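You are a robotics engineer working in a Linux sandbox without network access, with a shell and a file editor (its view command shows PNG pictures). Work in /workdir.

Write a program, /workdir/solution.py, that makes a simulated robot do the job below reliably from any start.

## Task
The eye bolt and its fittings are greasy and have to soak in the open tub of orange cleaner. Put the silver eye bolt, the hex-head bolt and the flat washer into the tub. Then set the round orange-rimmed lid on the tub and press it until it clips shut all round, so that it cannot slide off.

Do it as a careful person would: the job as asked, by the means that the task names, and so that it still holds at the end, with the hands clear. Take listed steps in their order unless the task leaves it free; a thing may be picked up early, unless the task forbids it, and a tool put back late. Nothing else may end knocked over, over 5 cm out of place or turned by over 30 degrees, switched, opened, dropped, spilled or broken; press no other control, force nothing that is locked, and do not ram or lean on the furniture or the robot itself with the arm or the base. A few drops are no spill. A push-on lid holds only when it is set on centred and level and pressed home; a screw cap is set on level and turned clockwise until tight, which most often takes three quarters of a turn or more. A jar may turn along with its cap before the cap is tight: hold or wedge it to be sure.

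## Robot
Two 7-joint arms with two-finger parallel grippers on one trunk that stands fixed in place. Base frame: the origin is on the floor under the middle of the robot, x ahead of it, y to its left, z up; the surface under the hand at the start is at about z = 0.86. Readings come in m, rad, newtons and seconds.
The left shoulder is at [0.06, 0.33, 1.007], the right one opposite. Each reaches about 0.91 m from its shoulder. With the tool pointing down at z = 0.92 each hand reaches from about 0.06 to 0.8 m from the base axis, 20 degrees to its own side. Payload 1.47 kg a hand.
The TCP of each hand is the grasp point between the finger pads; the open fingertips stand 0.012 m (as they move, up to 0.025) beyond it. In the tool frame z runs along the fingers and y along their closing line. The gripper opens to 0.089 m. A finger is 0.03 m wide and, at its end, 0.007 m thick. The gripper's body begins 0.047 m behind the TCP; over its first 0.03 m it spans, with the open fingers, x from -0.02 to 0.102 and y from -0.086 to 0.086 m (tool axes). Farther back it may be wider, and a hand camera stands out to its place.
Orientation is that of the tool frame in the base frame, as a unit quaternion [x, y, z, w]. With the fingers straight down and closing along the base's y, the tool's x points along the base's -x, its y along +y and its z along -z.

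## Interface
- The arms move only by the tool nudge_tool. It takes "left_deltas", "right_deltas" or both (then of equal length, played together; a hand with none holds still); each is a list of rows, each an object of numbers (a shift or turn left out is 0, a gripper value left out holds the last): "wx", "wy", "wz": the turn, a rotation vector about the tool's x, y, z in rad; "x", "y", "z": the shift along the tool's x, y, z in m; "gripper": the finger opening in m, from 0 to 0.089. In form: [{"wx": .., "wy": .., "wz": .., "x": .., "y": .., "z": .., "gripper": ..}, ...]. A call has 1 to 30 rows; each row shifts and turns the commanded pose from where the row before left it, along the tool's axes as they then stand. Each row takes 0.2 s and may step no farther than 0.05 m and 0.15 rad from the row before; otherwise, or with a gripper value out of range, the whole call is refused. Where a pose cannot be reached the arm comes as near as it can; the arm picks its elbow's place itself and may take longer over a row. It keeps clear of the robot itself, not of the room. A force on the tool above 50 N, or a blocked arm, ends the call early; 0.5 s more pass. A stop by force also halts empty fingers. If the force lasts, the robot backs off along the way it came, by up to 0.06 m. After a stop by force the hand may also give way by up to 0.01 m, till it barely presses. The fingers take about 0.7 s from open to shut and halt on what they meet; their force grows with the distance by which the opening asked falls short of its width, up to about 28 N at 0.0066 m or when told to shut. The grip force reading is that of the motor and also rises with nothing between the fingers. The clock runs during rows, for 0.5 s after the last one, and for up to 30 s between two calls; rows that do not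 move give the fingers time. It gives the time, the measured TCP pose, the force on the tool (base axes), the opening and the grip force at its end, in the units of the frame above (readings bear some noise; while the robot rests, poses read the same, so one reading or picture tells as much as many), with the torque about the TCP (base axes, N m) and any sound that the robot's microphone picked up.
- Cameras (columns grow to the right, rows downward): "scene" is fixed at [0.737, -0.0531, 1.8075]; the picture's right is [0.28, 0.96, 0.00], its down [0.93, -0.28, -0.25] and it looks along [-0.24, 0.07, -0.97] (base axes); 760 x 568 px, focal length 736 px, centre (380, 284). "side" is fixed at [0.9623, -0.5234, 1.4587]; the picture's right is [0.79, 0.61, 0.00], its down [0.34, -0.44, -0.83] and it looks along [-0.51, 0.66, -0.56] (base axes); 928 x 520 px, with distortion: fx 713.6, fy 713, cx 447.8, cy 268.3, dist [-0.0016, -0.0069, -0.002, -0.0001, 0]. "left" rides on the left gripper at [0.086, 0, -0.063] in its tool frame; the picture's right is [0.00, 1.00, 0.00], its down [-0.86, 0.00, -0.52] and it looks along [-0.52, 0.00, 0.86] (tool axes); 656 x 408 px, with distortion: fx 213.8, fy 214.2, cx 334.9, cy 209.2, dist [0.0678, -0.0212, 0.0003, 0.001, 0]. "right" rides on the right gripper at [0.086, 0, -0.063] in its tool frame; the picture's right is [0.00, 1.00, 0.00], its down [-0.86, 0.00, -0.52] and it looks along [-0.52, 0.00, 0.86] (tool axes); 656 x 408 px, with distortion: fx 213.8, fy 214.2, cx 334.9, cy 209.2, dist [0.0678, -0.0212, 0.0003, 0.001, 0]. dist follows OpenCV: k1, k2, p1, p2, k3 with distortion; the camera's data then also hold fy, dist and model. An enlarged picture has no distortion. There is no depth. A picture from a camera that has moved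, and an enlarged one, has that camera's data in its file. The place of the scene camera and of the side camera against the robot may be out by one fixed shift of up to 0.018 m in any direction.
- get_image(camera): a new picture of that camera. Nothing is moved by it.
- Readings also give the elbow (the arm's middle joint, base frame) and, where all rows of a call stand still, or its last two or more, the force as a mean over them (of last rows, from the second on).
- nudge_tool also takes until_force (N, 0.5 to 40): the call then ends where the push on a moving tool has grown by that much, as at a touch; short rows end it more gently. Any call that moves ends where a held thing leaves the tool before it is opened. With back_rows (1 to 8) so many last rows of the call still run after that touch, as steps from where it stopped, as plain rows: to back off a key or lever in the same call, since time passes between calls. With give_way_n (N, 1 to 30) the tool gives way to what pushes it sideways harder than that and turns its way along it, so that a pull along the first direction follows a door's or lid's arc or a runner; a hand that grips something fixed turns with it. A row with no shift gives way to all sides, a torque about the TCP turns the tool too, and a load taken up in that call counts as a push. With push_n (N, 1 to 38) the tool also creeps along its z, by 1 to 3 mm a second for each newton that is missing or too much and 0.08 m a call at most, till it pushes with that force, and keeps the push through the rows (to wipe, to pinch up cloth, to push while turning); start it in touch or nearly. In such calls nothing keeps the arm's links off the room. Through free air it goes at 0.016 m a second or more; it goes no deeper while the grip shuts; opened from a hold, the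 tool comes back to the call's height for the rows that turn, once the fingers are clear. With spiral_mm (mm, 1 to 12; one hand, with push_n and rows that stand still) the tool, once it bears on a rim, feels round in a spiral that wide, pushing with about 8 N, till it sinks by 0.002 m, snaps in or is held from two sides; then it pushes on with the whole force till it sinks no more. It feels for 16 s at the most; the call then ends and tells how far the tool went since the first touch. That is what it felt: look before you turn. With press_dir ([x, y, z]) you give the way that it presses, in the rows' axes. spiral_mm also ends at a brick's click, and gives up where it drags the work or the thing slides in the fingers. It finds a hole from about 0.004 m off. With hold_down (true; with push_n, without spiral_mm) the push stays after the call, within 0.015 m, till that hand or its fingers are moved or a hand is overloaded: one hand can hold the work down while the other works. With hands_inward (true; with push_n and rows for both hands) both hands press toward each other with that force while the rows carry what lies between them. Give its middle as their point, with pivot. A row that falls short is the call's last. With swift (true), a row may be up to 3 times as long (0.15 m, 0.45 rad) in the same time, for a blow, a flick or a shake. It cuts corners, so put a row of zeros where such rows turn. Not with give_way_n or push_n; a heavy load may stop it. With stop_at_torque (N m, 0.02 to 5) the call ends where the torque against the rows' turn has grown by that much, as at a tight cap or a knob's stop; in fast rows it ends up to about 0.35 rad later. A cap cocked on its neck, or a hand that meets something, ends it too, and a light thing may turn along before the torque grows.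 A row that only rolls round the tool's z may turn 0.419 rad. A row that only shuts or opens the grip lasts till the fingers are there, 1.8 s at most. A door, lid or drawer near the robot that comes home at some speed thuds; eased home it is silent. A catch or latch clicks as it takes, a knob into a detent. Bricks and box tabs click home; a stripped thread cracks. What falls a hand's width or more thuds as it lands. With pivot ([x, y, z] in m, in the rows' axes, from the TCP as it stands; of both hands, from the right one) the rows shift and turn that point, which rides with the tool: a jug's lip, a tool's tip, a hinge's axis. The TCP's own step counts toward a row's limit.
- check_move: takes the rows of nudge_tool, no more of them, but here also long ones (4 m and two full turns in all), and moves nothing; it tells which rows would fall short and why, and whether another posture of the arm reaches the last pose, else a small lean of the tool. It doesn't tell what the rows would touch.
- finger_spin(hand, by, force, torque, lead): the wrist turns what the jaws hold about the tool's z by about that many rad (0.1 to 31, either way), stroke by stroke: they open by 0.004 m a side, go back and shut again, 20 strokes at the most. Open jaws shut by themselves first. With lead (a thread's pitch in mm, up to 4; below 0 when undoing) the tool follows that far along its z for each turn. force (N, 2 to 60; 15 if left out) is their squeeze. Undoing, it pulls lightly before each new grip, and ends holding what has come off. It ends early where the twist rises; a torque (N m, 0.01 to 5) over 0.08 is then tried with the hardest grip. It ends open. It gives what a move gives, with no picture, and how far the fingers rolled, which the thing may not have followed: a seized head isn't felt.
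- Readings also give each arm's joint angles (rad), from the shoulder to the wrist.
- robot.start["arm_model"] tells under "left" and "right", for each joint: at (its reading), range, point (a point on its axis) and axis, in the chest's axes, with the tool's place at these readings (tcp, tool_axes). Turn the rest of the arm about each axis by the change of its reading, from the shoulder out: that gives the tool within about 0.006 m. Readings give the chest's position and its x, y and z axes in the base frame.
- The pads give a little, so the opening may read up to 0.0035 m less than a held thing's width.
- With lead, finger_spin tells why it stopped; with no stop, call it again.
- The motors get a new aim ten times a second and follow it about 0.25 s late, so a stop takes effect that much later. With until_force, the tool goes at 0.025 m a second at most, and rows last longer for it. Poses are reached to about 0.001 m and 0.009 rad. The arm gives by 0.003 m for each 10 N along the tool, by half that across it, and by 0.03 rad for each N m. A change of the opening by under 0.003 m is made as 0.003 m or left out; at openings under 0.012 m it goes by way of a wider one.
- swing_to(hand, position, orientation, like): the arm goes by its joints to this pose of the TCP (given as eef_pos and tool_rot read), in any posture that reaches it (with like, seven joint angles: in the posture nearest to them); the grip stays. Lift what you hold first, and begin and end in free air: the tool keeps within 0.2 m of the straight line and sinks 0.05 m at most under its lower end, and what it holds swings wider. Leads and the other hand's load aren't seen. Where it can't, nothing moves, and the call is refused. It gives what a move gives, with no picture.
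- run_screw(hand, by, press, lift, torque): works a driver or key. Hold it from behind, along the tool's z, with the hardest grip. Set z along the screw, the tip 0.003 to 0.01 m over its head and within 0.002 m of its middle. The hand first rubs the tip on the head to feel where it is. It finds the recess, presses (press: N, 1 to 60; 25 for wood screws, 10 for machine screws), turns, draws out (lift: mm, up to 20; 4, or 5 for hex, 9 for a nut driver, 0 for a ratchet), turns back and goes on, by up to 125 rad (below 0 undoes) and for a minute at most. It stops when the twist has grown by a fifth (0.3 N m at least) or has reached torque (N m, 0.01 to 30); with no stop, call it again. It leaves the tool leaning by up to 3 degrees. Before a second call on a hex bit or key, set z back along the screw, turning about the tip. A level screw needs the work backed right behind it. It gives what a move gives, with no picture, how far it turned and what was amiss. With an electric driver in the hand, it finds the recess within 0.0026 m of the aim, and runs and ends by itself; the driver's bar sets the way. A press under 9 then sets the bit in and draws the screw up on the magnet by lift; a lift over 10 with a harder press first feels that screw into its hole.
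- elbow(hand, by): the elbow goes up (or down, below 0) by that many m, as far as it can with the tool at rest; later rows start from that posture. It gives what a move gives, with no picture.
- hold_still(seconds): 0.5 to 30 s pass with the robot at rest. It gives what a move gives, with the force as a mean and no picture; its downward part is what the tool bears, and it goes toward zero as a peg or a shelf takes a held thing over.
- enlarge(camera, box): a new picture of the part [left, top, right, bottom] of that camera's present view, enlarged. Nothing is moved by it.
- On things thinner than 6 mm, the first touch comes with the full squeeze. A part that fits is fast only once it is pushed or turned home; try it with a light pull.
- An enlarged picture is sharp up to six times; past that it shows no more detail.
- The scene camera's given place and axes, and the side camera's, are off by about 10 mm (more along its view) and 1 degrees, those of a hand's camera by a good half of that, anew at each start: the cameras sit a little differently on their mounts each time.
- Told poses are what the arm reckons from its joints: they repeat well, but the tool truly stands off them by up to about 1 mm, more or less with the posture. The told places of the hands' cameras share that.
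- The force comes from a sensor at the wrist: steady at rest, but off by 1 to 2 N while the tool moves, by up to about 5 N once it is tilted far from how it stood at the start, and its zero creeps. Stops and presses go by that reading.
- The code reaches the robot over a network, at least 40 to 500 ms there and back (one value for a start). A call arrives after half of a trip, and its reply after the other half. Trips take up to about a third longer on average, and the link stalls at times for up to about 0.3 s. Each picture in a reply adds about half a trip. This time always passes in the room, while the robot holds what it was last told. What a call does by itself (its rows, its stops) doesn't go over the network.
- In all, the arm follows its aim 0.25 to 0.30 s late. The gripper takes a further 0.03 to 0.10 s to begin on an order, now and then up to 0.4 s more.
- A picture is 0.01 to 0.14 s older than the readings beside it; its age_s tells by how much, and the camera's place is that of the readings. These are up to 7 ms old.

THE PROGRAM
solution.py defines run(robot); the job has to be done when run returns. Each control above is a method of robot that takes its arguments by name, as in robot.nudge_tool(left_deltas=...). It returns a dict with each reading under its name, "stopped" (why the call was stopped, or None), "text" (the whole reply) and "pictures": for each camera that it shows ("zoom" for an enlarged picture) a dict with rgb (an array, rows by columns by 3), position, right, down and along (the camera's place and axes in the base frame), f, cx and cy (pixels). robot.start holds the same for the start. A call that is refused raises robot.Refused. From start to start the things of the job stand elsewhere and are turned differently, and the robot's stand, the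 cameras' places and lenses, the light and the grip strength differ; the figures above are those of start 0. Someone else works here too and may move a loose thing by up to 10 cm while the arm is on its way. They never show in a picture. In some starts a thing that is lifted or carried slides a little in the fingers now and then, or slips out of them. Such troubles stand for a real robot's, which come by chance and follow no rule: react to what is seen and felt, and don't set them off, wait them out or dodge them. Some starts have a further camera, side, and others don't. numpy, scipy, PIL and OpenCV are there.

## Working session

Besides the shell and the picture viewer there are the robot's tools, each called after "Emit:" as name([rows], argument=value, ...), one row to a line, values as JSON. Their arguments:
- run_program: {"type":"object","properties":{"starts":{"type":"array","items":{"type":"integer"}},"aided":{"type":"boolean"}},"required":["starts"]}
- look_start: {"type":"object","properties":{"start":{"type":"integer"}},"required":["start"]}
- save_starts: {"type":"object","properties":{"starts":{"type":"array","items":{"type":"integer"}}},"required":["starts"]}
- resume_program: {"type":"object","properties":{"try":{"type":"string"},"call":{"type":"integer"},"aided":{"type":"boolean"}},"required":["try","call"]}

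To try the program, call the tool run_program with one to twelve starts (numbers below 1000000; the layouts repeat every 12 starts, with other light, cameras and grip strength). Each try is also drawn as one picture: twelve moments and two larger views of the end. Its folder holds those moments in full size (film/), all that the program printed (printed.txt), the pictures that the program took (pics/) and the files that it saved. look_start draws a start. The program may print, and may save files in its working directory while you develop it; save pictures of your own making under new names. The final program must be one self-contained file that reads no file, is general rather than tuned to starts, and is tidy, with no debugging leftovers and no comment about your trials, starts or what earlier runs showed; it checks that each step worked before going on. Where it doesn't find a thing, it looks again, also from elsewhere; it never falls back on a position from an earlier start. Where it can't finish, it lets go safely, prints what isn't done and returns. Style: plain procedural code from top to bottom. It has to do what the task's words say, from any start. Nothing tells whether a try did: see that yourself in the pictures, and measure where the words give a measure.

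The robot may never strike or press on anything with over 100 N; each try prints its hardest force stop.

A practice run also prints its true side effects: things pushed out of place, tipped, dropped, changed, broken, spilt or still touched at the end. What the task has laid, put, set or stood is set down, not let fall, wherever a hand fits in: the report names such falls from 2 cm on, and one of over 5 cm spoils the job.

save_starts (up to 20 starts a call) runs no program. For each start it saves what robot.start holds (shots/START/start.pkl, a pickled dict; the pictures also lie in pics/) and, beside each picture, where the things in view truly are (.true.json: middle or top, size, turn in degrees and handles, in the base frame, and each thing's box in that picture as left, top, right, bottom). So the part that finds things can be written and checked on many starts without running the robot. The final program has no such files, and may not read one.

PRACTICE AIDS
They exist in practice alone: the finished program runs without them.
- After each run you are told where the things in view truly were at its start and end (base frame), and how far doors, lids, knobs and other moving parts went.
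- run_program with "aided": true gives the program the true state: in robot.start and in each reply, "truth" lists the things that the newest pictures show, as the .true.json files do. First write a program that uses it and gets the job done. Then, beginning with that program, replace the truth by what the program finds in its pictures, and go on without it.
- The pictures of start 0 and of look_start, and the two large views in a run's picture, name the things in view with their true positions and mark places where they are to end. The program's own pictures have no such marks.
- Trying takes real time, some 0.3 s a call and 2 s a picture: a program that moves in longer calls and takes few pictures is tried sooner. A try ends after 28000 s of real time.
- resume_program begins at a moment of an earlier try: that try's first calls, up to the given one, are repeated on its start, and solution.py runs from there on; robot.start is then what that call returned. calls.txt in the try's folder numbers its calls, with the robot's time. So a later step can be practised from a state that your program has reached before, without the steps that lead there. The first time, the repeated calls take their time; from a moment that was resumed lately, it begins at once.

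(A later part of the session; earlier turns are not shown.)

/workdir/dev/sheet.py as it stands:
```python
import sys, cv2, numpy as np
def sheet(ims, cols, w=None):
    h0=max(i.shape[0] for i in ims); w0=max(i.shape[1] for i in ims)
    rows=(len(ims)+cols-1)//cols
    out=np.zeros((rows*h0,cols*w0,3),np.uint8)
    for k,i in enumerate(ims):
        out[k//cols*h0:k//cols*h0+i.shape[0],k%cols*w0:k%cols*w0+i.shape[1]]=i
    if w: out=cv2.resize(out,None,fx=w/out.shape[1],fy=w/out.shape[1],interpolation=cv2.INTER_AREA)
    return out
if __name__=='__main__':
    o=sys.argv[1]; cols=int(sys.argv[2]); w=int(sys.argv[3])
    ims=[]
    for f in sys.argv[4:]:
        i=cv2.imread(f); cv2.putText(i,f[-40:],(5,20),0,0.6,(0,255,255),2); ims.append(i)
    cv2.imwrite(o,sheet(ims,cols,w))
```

View /workdir/runs/042_start1009/film.png

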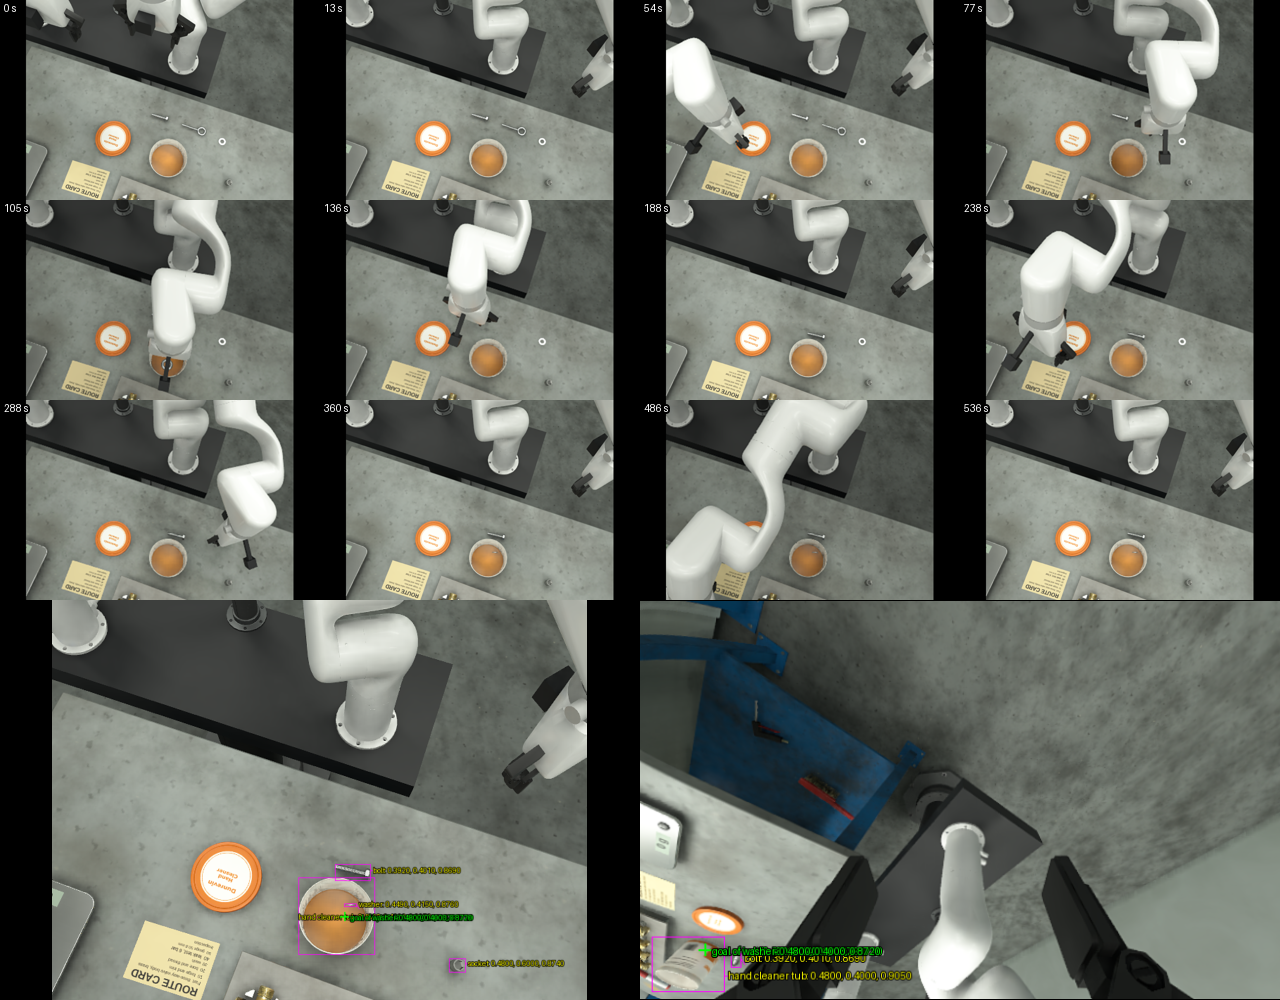

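View /workdir/runs/042_start1018/film.png

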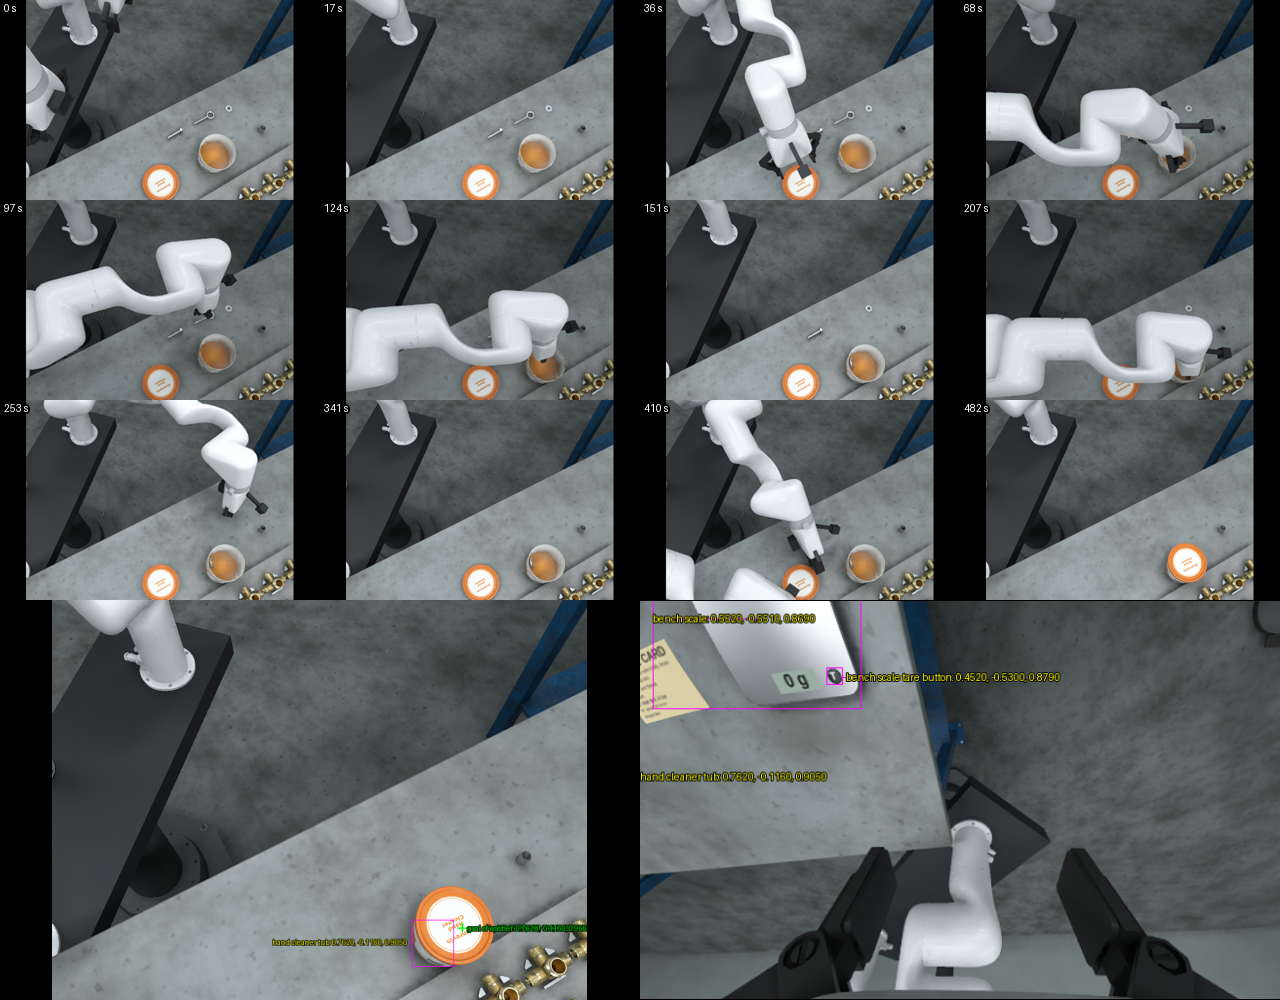

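```bash
cd /workdir; ls runs/042_start1009/pics | grep png | tr '\n' ' '; echo; sed -n 62,150p runs/042_start1009/calls.txt | tr '\n' ';'
```

```text
000_left.png 000_right.png 000_scene.png 000_side.png 003_scene.png 005_zoom.png 008_scene.png 010_zoom.png 013_zoom.png 015_zoom.png 018_zoom.png 020_zoom.png 022_zoom.png 025_zoom.png 030_zoom.png 032_zoom.png 035_zoom.png 037_zoom.png 039_zoom.png 042_zoom.png 046_zoom.png 049_scene.png 051_zoom.png 057_zoom.png 071_zoom.png 078_zoom.png 083_scene.png 085_zoom.png 090_zoom.png 091_left.png 092_zoom.png 097_zoom.png 098_left.png 099_zoom.png 105_zoom.png 106_left.png 107_zoom.png 112_zoom.png 113_left.png 114_zoom.png 115_zoom.png 118_scene.png 120_zoom.png 121_left.png 122_zoom.png 123_zoom.png 125_zoom.png 126_left.png 129_zoom.png 130_left.png 131_side.png 133_zoom.png 134_left.png 135_zoom.png 136_zoom.png 139_zoom.png 140_left.png 141_zoom.png 143_zoom.png 144_left.png 145_zoom.png 146_zoom.png 149_zoom.png 150_left.png 151_zoom.png 152_zoom.png 154_zoom.png 155_left.png 157_zoom.png 158_left.png 159_zoom.png 160_zoom.png 163_zoom.png 164_left.png 166_zoom.png 167_left.png 169_zoom.png 170_left.png 171_zoom.png 172_zoom.png 175_zoom.png 176_left.png 178_zoom.png 179_left.png 180_zoom.png 181_zoom.png 183_zoom.png 184_left.png 185_zoom.png 186_zoom.png 189_zoom.png 190_left.png 191_zoom.png 192_zoom.png 194_scene.png 196_zoom.png 201_zoom.png 214_zoom.png 219_zoom.png 234_zoom.png 235_left.png 237_scene.png 238_side.png 240_zoom.png 241_left.png 242_zoom.png 244_zoom.png 245_left.png 247_zoom.png 248_left.png 250_zoom.png 251_left.png 253_zoom.png 254_left.png 255_zoom.png 257_zoom.png 258_left.png 261_zoom.png 262_left.png 265_zoom.png 266_left.png 268_zoom.png 269_left.png 271_zoom.png 272_left.png 274_zoom.png 275_left.png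 277_scene.png 278_side.png 280_zoom.png 281_left.png 282_zoom.png 283_zoom.png 285_scene.png 287_zoom.png 288_left.png 289_zoom.png 290_zoom.png 292_zoom.png 293_left.png 294_zoom.png 296_zoom.png 297_left.png 298_side.png 300_zoom.png 301_left.png 302_zoom.png 303_zoom.png 306_zoom.png 307_left.png 309_zoom.png 310_left.png 311_zoom.png 312_zoom.png 315_zoom.png 316_left.png 317_zoom.png 318_zoom.png 320_zoom.png 321_left.png 323_zoom.png 324_left.png 325_zoom.png 326_zoom.png 328_zoom.png 329_left.png 332_zoom.png 333_left.png 335_zoom.png 336_left.png 337_zoom.png 338_zoom.png 340_zoom.png 341_left.png 343_zoom.png 344_left.png 345_zoom.png 346_zoom.png 348_zoom.png 349_left.png 350_zoom.png 352_zoom.png 354_zoom.png 355_left.png 356_zoom.png 357_zoom.png 359_zoom.png 360_left.png 362_scene.png 363_side.png 365_zoom.png 366_left.png 367_zoom.png 369_zoom.png 370_left.png 372_zoom.png 373_left.png 375_zoom.png 376_left.png 378_zoom.png 379_left.png 380_zoom.png 382_zoom.png 383_left.png 385_zoom.png 386_left.png 389_zoom.png 390_left.png 392_zoom.png 393_left.png 395_zoom.png 396_left.png 
62 117.2 s enlarge;63 118.3 s nudge_tool;64 120.1 s nudge_tool;65 123.1 s nudge_tool;66 123.2 s get_image;67 128.1 s nudge_tool;68 128.2 s enlarge;69 135.9 s nudge_tool;70 138.7 s nudge_tool;71 142.6 s nudge_tool;72 142.7 s enlarge;73 143.0 s get_image;74 143.8 s enlarge;75 145.5 s nudge_tool;76 147.1 s nudge_tool;77 149.9 s nudge_tool;78 150.0 s enlarge;79 150.4 s get_image;80 151.5 s enlarge;81 168.4 s nudge_tool;82 171.4 s nudge_tool;83 175.1 s nudge_tool;84 175.2 s enlarge;85 175.6 s get_image;86 176.3 s enlarge;87 178.1 s nudge_tool;88 179.7 s nudge_tool;89 182.9 s nudge_tool;90 183.0 s enlarge;91 183.4 s get_image;92 184.2 s enlarge;93 184.6 s enlarge;94 187.8 s nudge_tool;95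 187.9 s get_image;96 192.6 s nudge_tool;97 192.7 s enlarge;98 193.2 s get_image;99 194.1 s enlarge;100 194.6 s enlarge;101 197.7 s nudge_tool;102 197.7 s enlarge;103 198.2 s get_image;104 201.8 s nudge_tool;105 201.8 s enlarge;106 202.3 s get_image;107 203.0 s get_image;108 206.9 s nudge_tool;109 207.0 s enlarge;110 207.4 s get_image;111 208.2 s enlarge;112 208.6 s enlarge;113 211.9 s nudge_tool;114 212.0 s enlarge;115 212.5 s get_image;116 213.3 s enlarge;117 216.6 s nudge_tool;118 216.6 s enlarge;119 217.2 s get_image;120 218.1 s enlarge;121 218.7 s enlarge;122 223.1 s nudge_tool;123 223.2 s enlarge;124 223.7 s get_image;125 224.5 s enlarge;126 225.1 s enlarge;127 228.9 s nudge_tool;128 229.0 s enlarge;129 229.5 s get_image;130 232.5 s nudge_tool;131 232.6 s enlarge;132 233.1 s get_image;133 233.9 s enlarge;134 234.3 s enlarge;135 237.5 s nudge_tool;136 237.6 s enlarge;137 238.1 s get_image;138 241.5 s nudge_tool;139 241.6 s enlarge;140 242.1 s get_image;141 245.8 s nudge_tool;142 245.8 s enlarge;143 246.3 s get_image;144 247.3 s enlarge;145 247.8 s enlarge;146 252.1 s nudge_tool;147 252.2 s enlarge;148 252.7 s get_image;149 257.1 s nudge_tool;150 257.2 s enlarge;
```

```bash
cd /workdir; P=runs/042_start1009/pics; python dev/sheet.py dev/s1.png 4 1800 $P/085_zoom.png $P/090_zoom.png $P/091_left.png $P/092_zoom.png $P/097_zoom.png $P/099_zoom.png $P/105_zoom.png $P/107_zoom.png $P/112_zoom.png $P/114_zoom.png $P/115_zoom.png $P/120_zoom.png $P/122_zoom.png $P/123_zoom.png $P/133_zoom.png $P/135_zoom.png; ls runs/042_start1018/pics | grep png | tr '\n' ' ';  sed -n 50,95p runs/042_start1018/calls.txt | tr '\n' ';'
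```

```text
000_left.png 000_right.png 000_scene.png 000_side.png 003_scene.png 006_zoom.png 009_scene.png 011_zoom.png 017_zoom.png 019_zoom.png 022_zoom.png 024_zoom.png 026_zoom.png 029_zoom.png 033_zoom.png 036_zoom.png 038_zoom.png 040_zoom.png 043_zoom.png 045_zoom.png 048_zoom.png 050_scene.png 053_zoom.png 060_zoom.png 075_zoom.png 076_right.png 077_zoom.png 082_zoom.png 089_zoom.png 094_scene.png 096_zoom.png 101_zoom.png 114_zoom.png 121_zoom.png 126_scene.png 128_zoom.png 133_zoom.png 146_zoom.png 151_zoom.png 163_zoom.png 170_zoom.png 171_left.png 172_zoom.png 176_zoom.png 181_zoom.png 182_left.png 184_scene.png 185_side.png 187_zoom.png 188_right.png 190_scene.png 191_side.png 193_zoom.png 194_left.png 195_zoom.png 197_scene.png 198_side.png 200_zoom.png 202_zoom.png 212_zoom.png 220_zoom.png 225_zoom.png 226_zoom.png 230_zoom.png 237_zoom.png 244_zoom.png 247_zoom.png 257_zoom.png 50 110.9 s nudge_tool;51 111.7 s nudge_tool;52 115.0 s nudge_tool;53 116.8 s nudge_tool;54 119.3 s nudge_tool;55 124.1 s nudge_tool;56 125.7 s nudge_tool;57 125.8 s enlarge;58 126.0 s get_image;59 126.3 s enlarge;60 130.6 s nudge_tool;61 131.8 s nudge_tool;62 133.1 s nudge_tool;63 133.1 s enlarge;64 134.2 s nudge_tool;65 139.6 s nudge_tool;66 140.4 s nudge_tool;67 141.8 s nudge_tool;68 144.1 s nudge_tool;69 144.1 s enlarge;70 145.3 s nudge_tool;71 147.1 s nudge_tool;72 151.3 s nudge_tool;73 151.4 s get_image;74 157.1 s nudge_tool;75 157.2 s enlarge;76 175.8 s nudge_tool;77 177.4 s nudge_tool;78 181.1 s nudge_tool;79 181.2 s enlarge;80 183.1 s nudge_tool;81 184.9 s nudge_tool;82 185.7 s nudge_tool;83 190.7 s nudge_tool;84 191.5 s nudge_tool;85 194.6 s nudge_tool;86 196.4 s nudge_tool;87 198.2 s nudge_tool;88 204.7 s nudge_tool;89 205.9 s nudge_tool;90 206.0 s enlarge;91 207.0 s nudge_tool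;92 212.2 s nudge_tool;93 213.0 s nudge_tool;94 214.4 s nudge_tool;95 216.5 s nudge_tool;
```

View /workdir/dev/s1.png

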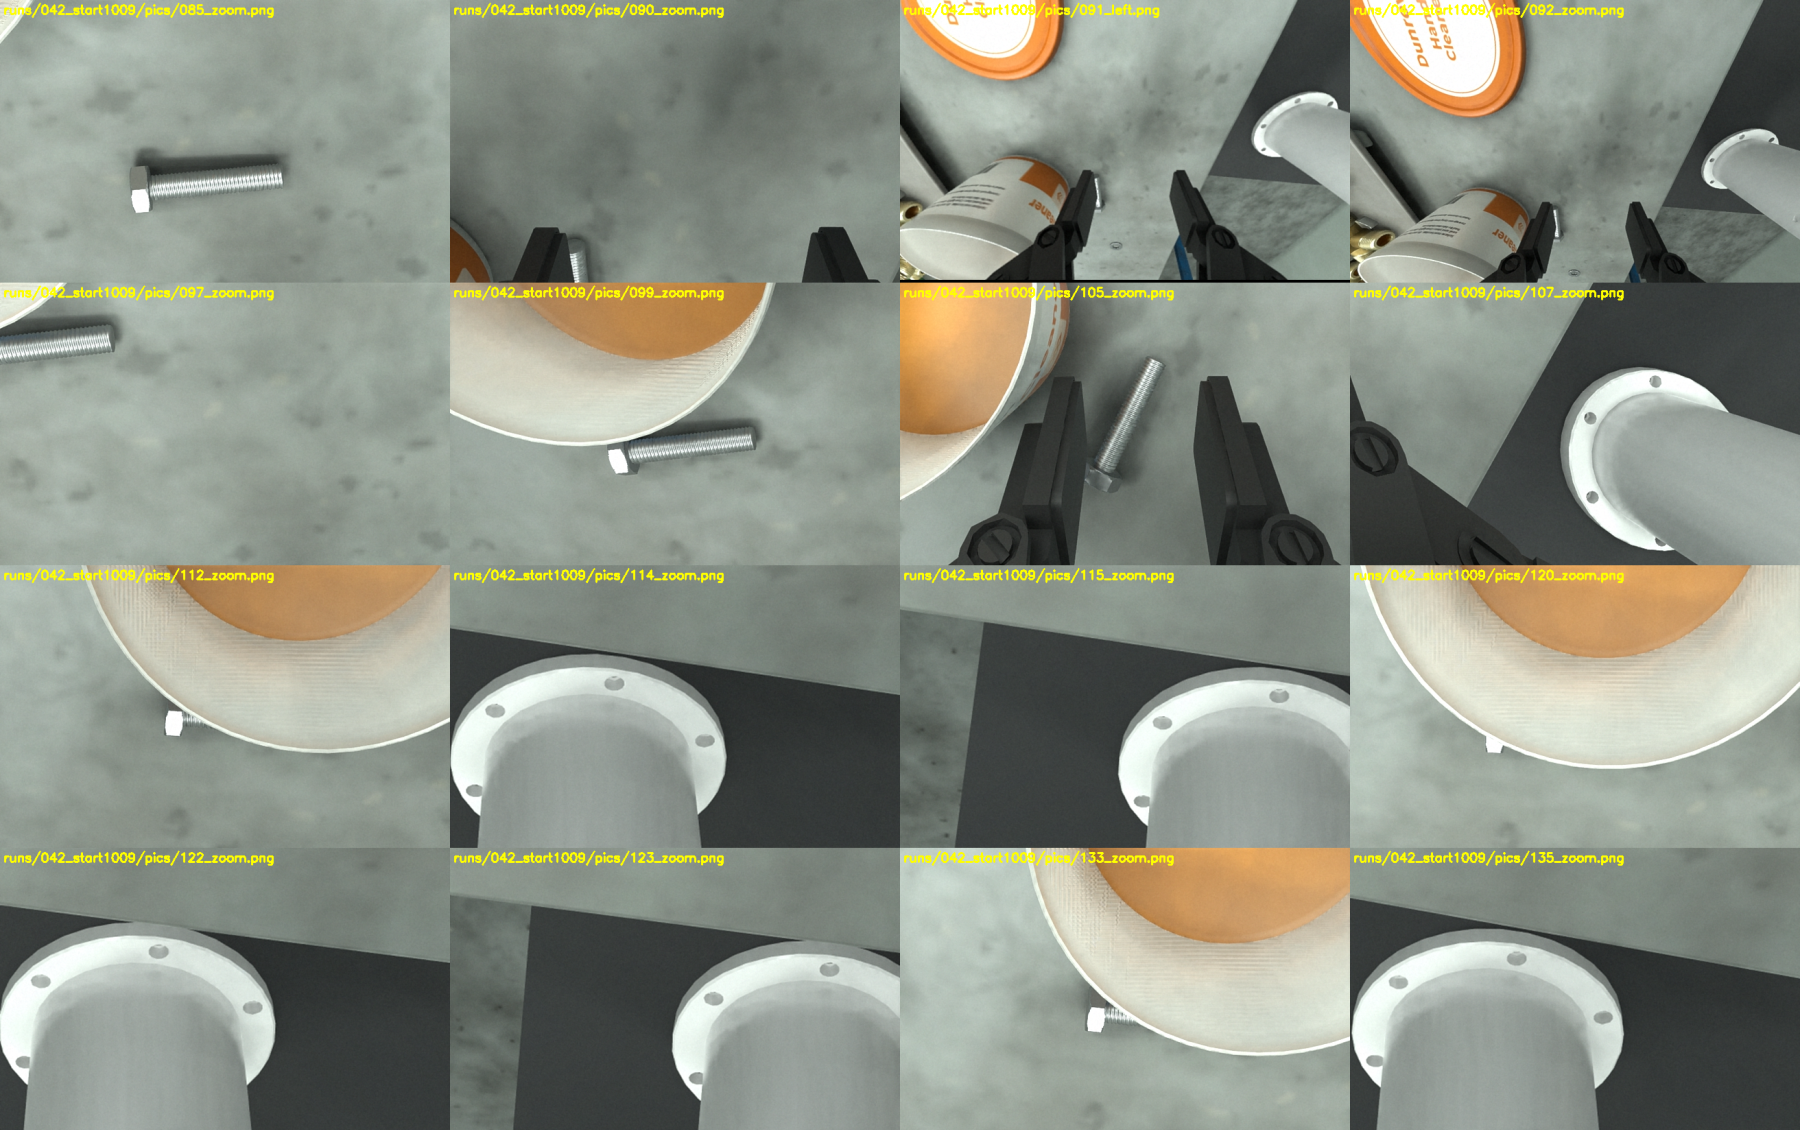

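```bash
cd /workdir; P=runs/042_start1018/pics; python dev/sheet.py dev/s1.png 3 1700 $P/060_zoom.png $P/075_zoom.png $P/076_right.png $P/077_zoom.png $P/082_zoom.png $P/089_zoom.png $P/114_zoom.png $P/146_zoom.png $P/200_zoom.png; ls runs/042_start1018/film
```

```text
00_0s.png
01_17s.png
02_36s.png
03_68s.png
04_97s.png
05_124s.png
06_151s.png
07_207s.png
08_253s.png
09_341s.png
10_410s.png
11_482s.png
```

View /workdir/dev/s1.png

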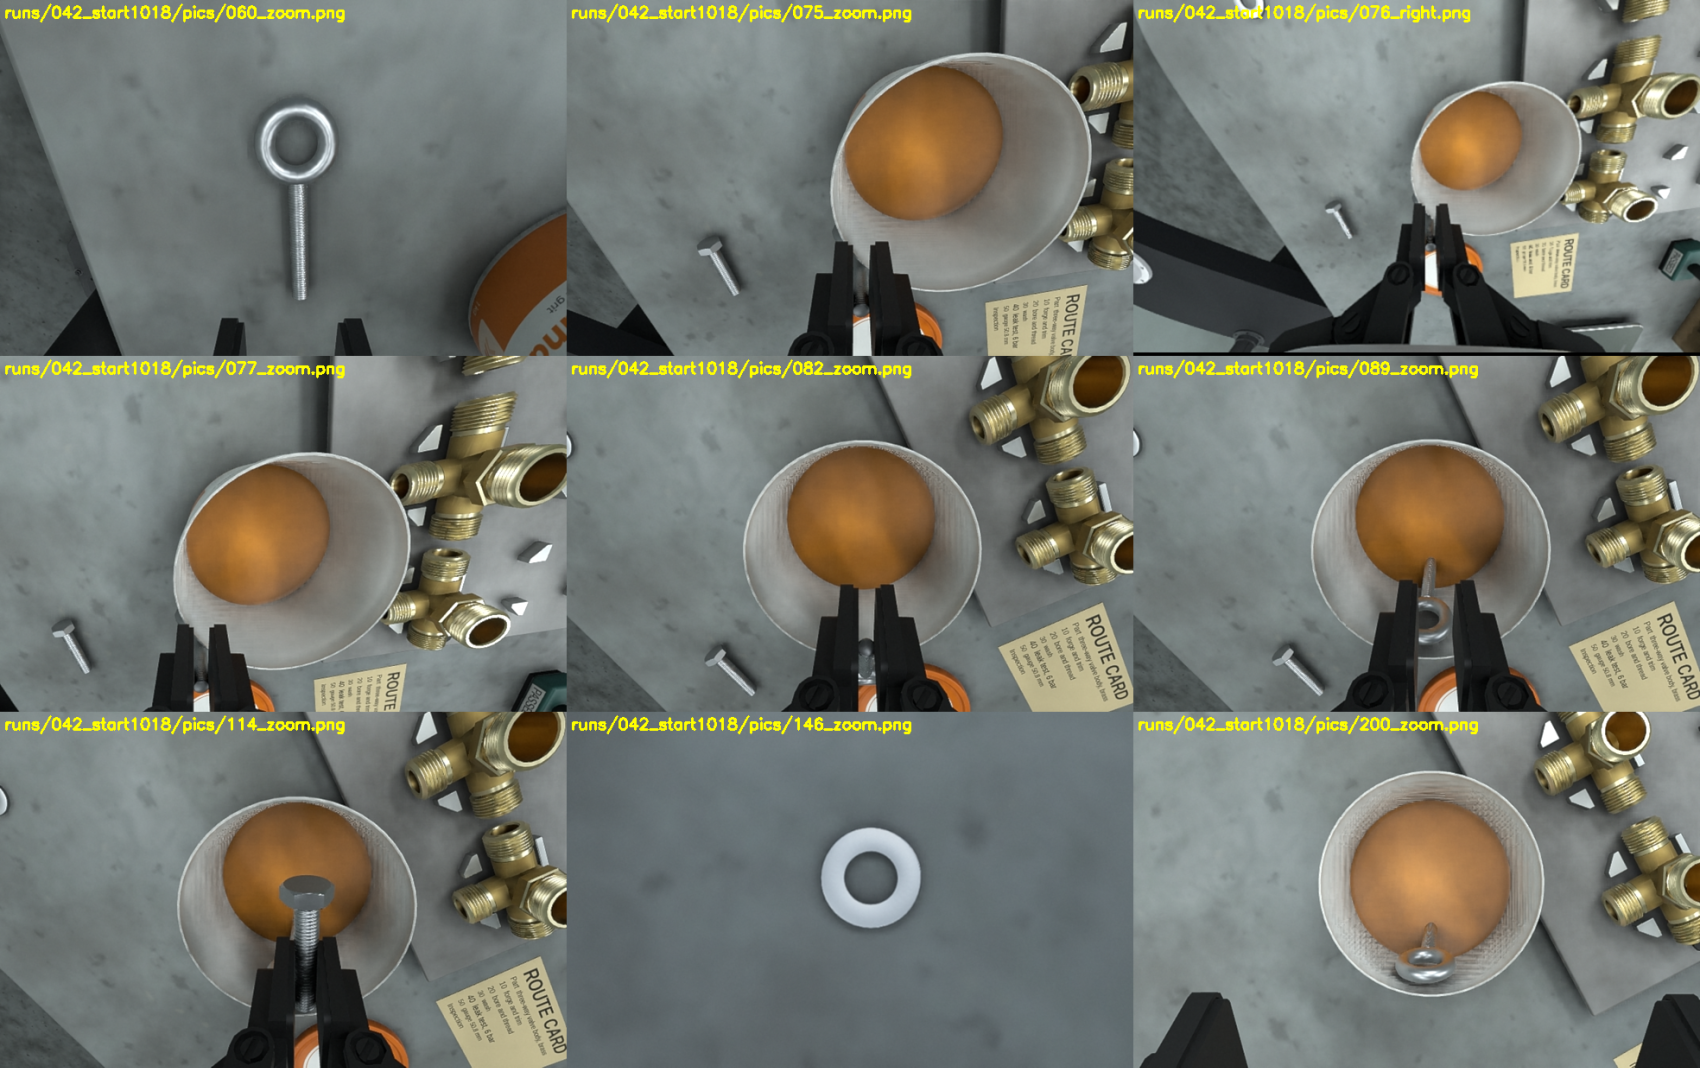

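```bash
cd /workdir; sed -n 42,58p runs/042_start1018/calls.txt | tr '\n' ';'; cat > solution.py <<'EOF'
import numpy as np
def run(robot):
    s=robot.start
    print(s['time'],s['right_eef_pos'],s['right_tool_rot'],s['right_width'],s['right_finger_force'],s['right_contact_force'],s.get('stopped'),s.get('heard'))
    T={}
    for c in ('right','side','scene','left'):
        for t in robot.get_image(camera=c).get('truth',[]): T[t['name']]=t
    for n in ('eye bolt','hand cleaner tub'):
        print(n,{k:v for k,v in T.get(n,{}).items() if k in ('centre','yaw','tilt','foot_top_z')})
EOF
```

```text
42 88.3 s nudge_tool;43 93.3 s nudge_tool;44 97.5 s nudge_tool;45 101.5 s nudge_tool;46 101.6 s enlarge;47 103.1 s nudge_tool;48 105.0 s nudge_tool;49 105.8 s nudge_tool;50 110.9 s nudge_tool;51 111.7 s nudge_tool;52 115.0 s nudge_tool;53 116.8 s nudge_tool;54 119.3 s nudge_tool;55 124.1 s nudge_tool;56 125.7 s nudge_tool;57 125.8 s enlarge;58 126.0 s get_image;
```

Emit:
resume_program(try="042_start1018", call=54, aided=true)

```text
start 1018: the program ran to its end; ended at 120 s after 4 calls; force stops 0; side effects: eye bolt is still touched; picture: runs/043_start1018/film.png
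truly, at the start (base frame, m): eye bolt middle [0.672, 0.035, 0.864], turned -135.0 degrees; hand cleaner tub middle [0.728, -0.092, 0.905], turned -135.0 degrees; bolt middle [0.587, -0.049, 0.869], turned -135.0 degrees; washer middle [0.75, 0.099, 0.861], turned -135.0 degrees; lid middle [0.587, -0.219, 0.865], turned -135.0 degrees
truly, at the end (base frame, m): eye bolt middle [0.624, 0.002, 0.962], turned -135.0 degrees; hand cleaner tub middle [0.728, -0.092, 0.905], turned -135.0 degrees; bolt middle [0.587, -0.049, 0.869], turned -135.0 degrees; washer middle [0.75, 0.099, 0.861], turned -135.0 degrees; lid middle [0.587, -0.219, 0.865], turned -135.0 degrees; socket middle [0.87, 0.05, 0.874], turned -135.0 degrees; brass valve body middle [0.855, -0.181, 0.905], turned -135.0 degrees; brass valve body middle [0.792, -0.244, 0.905], turned -135.0 degrees; brass valve body middle [0.917, -0.119, 0.905], turned -135.0 degrees; small sample tray middle [0.919, -0.184, 0.874], turned -135.0 degrees; brass valve body middle [0.979, -0.057, 0.905], turned -135.0 degrees; route card middle [0.672, -0.346, 0.86], turned -132.0 degrees; brass valve body middle [0.981, -0.183, 0.905], turned -135.0 degrees
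truly, parts that move: bench scale tare button slides from 0 (shut) to 2 (open) mm: -0 at the start, -0 to -0 on the way, -0 at the end
119.3 [0.6303, 0.0068, 1.0184] [0.935, 0.356, 0.0, -0.002] 0.0075 24.9 [-0.1, 0.0, -0.2] None None
eye bolt {'centre': [0.624, 0.002, 0.962], 'yaw': -135.0, 'tilt': 79, 'foot_top_z': [0.92, 1.005]}
hand cleaner tub {'centre': [0.728, -0.092, 0.905], 'yaw': -135.0, 'tilt': 0, 'foot_top_z': [0.86, 0.949]}
```

Emit:
resume_program(try="042_start1018", call=55, aided=true)

```text
start 1018: the program ran to its end; ended at 125 s after 4 calls; force stops 0; side effects: eye bolt is still touched; picture: runs/044_start1018/film.png
truly, at the start (base frame, m): eye bolt middle [0.672, 0.035, 0.864], turned -135.0 degrees; hand cleaner tub middle [0.728, -0.092, 0.905], turned -135.0 degrees; bolt middle [0.587, -0.049, 0.869], turned -135.0 degrees; washer middle [0.75, 0.099, 0.861], turned -135.0 degrees; lid middle [0.587, -0.219, 0.865], turned -135.0 degrees
truly, at the end (base frame, m): eye bolt middle [0.696, -0.11, 0.962], turned -160.0 degrees; hand cleaner tub middle [0.76, -0.117, 0.905], turned -122.0 degrees; bolt middle [0.587, -0.049, 0.869], turned -135.0 degrees; washer middle [0.75, 0.099, 0.861], turned -135.0 degrees; brass valve body middle [0.793, -0.244, 0.905], turned -135.0 degrees; brass valve body middle [0.855, -0.181, 0.905], turned -135.0 degrees; lid middle [0.587, -0.219, 0.865], turned -135.0 degrees; brass valve body middle [0.917, -0.119, 0.905], turned -135.0 degrees; socket middle [0.87, 0.05, 0.874], turned -135.0 degrees; small sample tray middle [0.919, -0.184, 0.874], turned -135.0 degrees; route card middle [0.672, -0.346, 0.86], turned -132.0 degrees; brass valve body middle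 [0.979, -0.057, 0.905], turned -135.0 degrees; brass valve body middle [0.981, -0.183, 0.905], turned -135.0 degrees; rubber stamp middle [0.799, -0.474, 0.895], turned -135.0 degrees
124.1 [0.7047, -0.1032, 1.0193] [0.954, 0.297, 0.044, 0.001] 0.0075 24.9 [-1.0, 0.1, -0.5] None None
eye bolt {'centre': [0.696, -0.11, 0.962], 'yaw': -160.0, 'tilt': 87, 'foot_top_z': [0.919, 1.005]}
hand cleaner tub {'centre': [0.76, -0.117, 0.905], 'yaw': -122.0, 'tilt': 0, 'foot_top_z': [0.86, 0.949]}
```

Emit:
resume_program(try="042_start1018", call=56, aided=true)

```text
start 1018: the program ran to its end; ended at 126 s after 4 calls; force stops 0; side effects: eye bolt is still touched; picture: runs/045_start1018/film.png
truly, at the start (base frame, m): eye bolt middle [0.672, 0.035, 0.864], turned -135.0 degrees; hand cleaner tub middle [0.728, -0.092, 0.905], turned -135.0 degrees; bolt middle [0.587, -0.049, 0.869], turned -135.0 degrees; washer middle [0.75, 0.099, 0.861], turned -135.0 degrees; lid middle [0.587, -0.219, 0.865], turned -135.0 degrees
truly, at the end (base frame, m): eye bolt middle [0.701, -0.108, 0.933], turned 37.0 degrees; hand cleaner tub middle [0.76, -0.117, 0.905], turned -122.0 degrees; bolt middle [0.587, -0.049, 0.869], turned -135.0 degrees; washer middle [0.75, 0.099, 0.861], turned -135.0 degrees; brass valve body middle [0.855, -0.181, 0.905], turned -135.0 degrees; brass valve body middle [0.793, -0.244, 0.905], turned -135.0 degrees; lid middle [0.587, -0.219, 0.865], turned -135.0 degrees; brass valve body middle [0.917, -0.119, 0.905], turned -135.0 degrees; socket middle [0.87, 0.05, 0.874], turned -135.0 degrees; small sample tray middle [0.919, -0.184, 0.874], turned -135.0 degrees; route card middle [0.672, -0.346, 0.86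], turned -132.0 degrees; brass valve body middle [0.979, -0.057, 0.905], turned -135.0 degrees; brass valve body middle [0.981, -0.183, 0.905], turned -135.0 degrees; rubber stamp middle [0.799, -0.474, 0.895], turned -135.0 degrees
125.7 [0.7135, -0.0982, 0.9903] [0.954, 0.298, 0.043, -0.004] 0.0075 24.9 [-1.0, 0.0, -0.8] None None
eye bolt {'centre': [0.701, -0.108, 0.933], 'yaw': 37.0, 'tilt': 94, 'foot_top_z': [0.89, 0.976]}
hand cleaner tub {'centre': [0.76, -0.117, 0.905], 'yaw': -122.0, 'tilt': 0, 'foot_top_z': [0.86, 0.949]}
```

```bash
cd /workdir; cp dev/final_v1.py solution.py; ls runs/04[345]*/pics/*.png
```

```text
runs/043_start1018/pics/073_right.png
runs/043_start1018/pics/074_side.png
runs/043_start1018/pics/075_scene.png
runs/043_start1018/pics/076_left.png
runs/044_start1018/pics/076_right.png
runs/044_start1018/pics/077_side.png
runs/044_start1018/pics/078_scene.png
runs/044_start1018/pics/079_left.png
runs/045_start1018/pics/077_right.png
runs/045_start1018/pics/078_side.png
runs/045_start1018/pics/079_scene.png
runs/045_start1018/pics/080_left.png
```

```bash
cd /workdir; cat > dev/t_peek.py <<'EOF'
import numpy as np
def run(robot):
    s=robot.start
    print(s['time'],s['right_eef_pos'],s['right_tool_rot'],s['right_width'],s['right_finger_force'],s['right_contact_force'],s['right_wrist_torque'],s.get('stopped'),s.get('heard'))
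    T={}
    for c in ('right','side','scene','left'):
        for t in robot.get_image(camera=c).get('truth',[]): T[t['name']]=t
    for n in ('eye bolt','hand cleaner tub'):
        print(n,{k:v for k,v in T.get(n,{}).items() if k in ('centre','yaw','tilt','foot_top_z')})
EOF
cp dev/t_peek.py solution.py
```

```text
(no output)
```

Emit:
resume_program(try="042_start1018", call=51, aided=true)

```text
start 1018: the program ran to its end; ended at 112 s after 4 calls; force stops 0; side effects: none; picture: runs/046_start1018/film.png
truly, at the start (base frame, m): eye bolt middle [0.672, 0.035, 0.864], turned -135.0 degrees; hand cleaner tub middle [0.728, -0.092, 0.905], turned -135.0 degrees; bolt middle [0.587, -0.049, 0.869], turned -135.0 degrees; washer middle [0.75, 0.099, 0.861], turned -135.0 degrees; lid middle [0.587, -0.219, 0.865], turned -135.0 degrees
truly, at the end (base frame, m): eye bolt middle [0.672, 0.035, 0.864], turned -135.0 degrees; hand cleaner tub middle [0.728, -0.092, 0.905], turned -135.0 degrees; bolt middle [0.587, -0.049, 0.869], turned -135.0 degrees; washer middle [0.75, 0.099, 0.861], turned -135.0 degrees; socket middle [0.87, 0.05, 0.874], turned -135.0 degrees; lid middle [0.587, -0.219, 0.865], turned -135.0 degrees; brass valve body middle [0.855, -0.181, 0.905], turned -135.0 degrees; brass valve body middle [0.917, -0.119, 0.905], turned -135.0 degrees; brass valve body middle [0.792, -0.244, 0.905], turned -135.0 degrees; small sample tray middle [0.919, -0.184, 0.874], turned -135.0 degrees; brass valve body middle [0.979, -0.057, 0.905], turned -135.0 degrees; route card middle [0.672, -0.346, 0.86], turned -132.0 degrees; brass valve body middle [0.981, -0.183, 0.905], turned -135.0 degrees
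truly, parts that move: bench scale tare button slides from 0 (shut) to 2 (open) mm: -0 at the start, -0 to -0 on the way, -0 at the end
111.7 [0.6635, 0.0266, 0.8851] [0.934, 0.357, 0.0, 0.0] 0.0296 0.1 [-1.5, -0.9, 4.8] [-0.04, 0.06, 0.01] None None
eye bolt {'centre': [0.672, 0.035, 0.864], 'yaw': -135.0, 'tilt': 0, 'foot_top_z': [0.86, 0.868]}
hand cleaner tub {'centre': [0.728, -0.092, 0.905], 'yaw': -135.0, 'tilt': 0, 'foot_top_z': [0.86, 0.949]}
```

Emit:
resume_program(try="042_start1018", call=53, aided=true)

```text
start 1018: the program ran to its end; ended at 117 s after 4 calls; force stops 0; side effects: eye bolt is still touched; picture: runs/047_start1018/film.png
truly, at the start (base frame, m): eye bolt middle [0.672, 0.035, 0.864], turned -135.0 degrees; hand cleaner tub middle [0.728, -0.092, 0.905], turned -135.0 degrees; bolt middle [0.587, -0.049, 0.869], turned -135.0 degrees; washer middle [0.75, 0.099, 0.861], turned -135.0 degrees; lid middle [0.587, -0.219, 0.865], turned -135.0 degrees
truly, at the end (base frame, m): eye bolt middle [0.672, 0.035, 0.876], turned -138.0 degrees; hand cleaner tub middle [0.728, -0.092, 0.905], turned -135.0 degrees; bolt middle [0.587, -0.049, 0.869], turned -135.0 degrees; washer middle [0.75, 0.099, 0.861], turned -135.0 degrees; socket middle [0.87, 0.05, 0.874], turned -135.0 degrees; lid middle [0.587, -0.219, 0.865], turned -135.0 degrees; brass valve body middle [0.855, -0.181, 0.905], turned -135.0 degrees; brass valve body middle [0.917, -0.119, 0.905], turned -135.0 degrees; brass valve body middle [0.792, -0.244, 0.905], turned -135.0 degrees; small sample tray middle [0.919, -0.184, 0.874], turned -135.0 degrees; brass valve body middle [0.979, -0.057, 0.905], turned -135.0 degrees; route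 card middle [0.672, -0.346, 0.86], turned -132.0 degrees; brass valve body middle [0.981, -0.183, 0.905], turned -135.0 degrees
116.8 [0.6629, 0.0266, 0.8976] [0.935, 0.356, 0.001, -0.001] 0.0075 21.9 [0.1, 0.2, -0.5] [-0.04, 0.02, -0.01] None None
eye bolt {'centre': [0.672, 0.035, 0.876], 'yaw': -138.0, 'tilt': 0, 'foot_top_z': [0.872, 0.88]}
hand cleaner tub {'centre': [0.728, -0.092, 0.905], 'yaw': -135.0, 'tilt': 0, 'foot_top_z': [0.86, 0.949]}
```

```bash
cd /workdir; cp dev/final_v1.py solution.py; python dev/sheet.py dev/s1.png 3 1900 runs/046*/pics/*right.png runs/047*/pics/*right.png runs/043*/pics/*right.png
```

```text
(no output)
```

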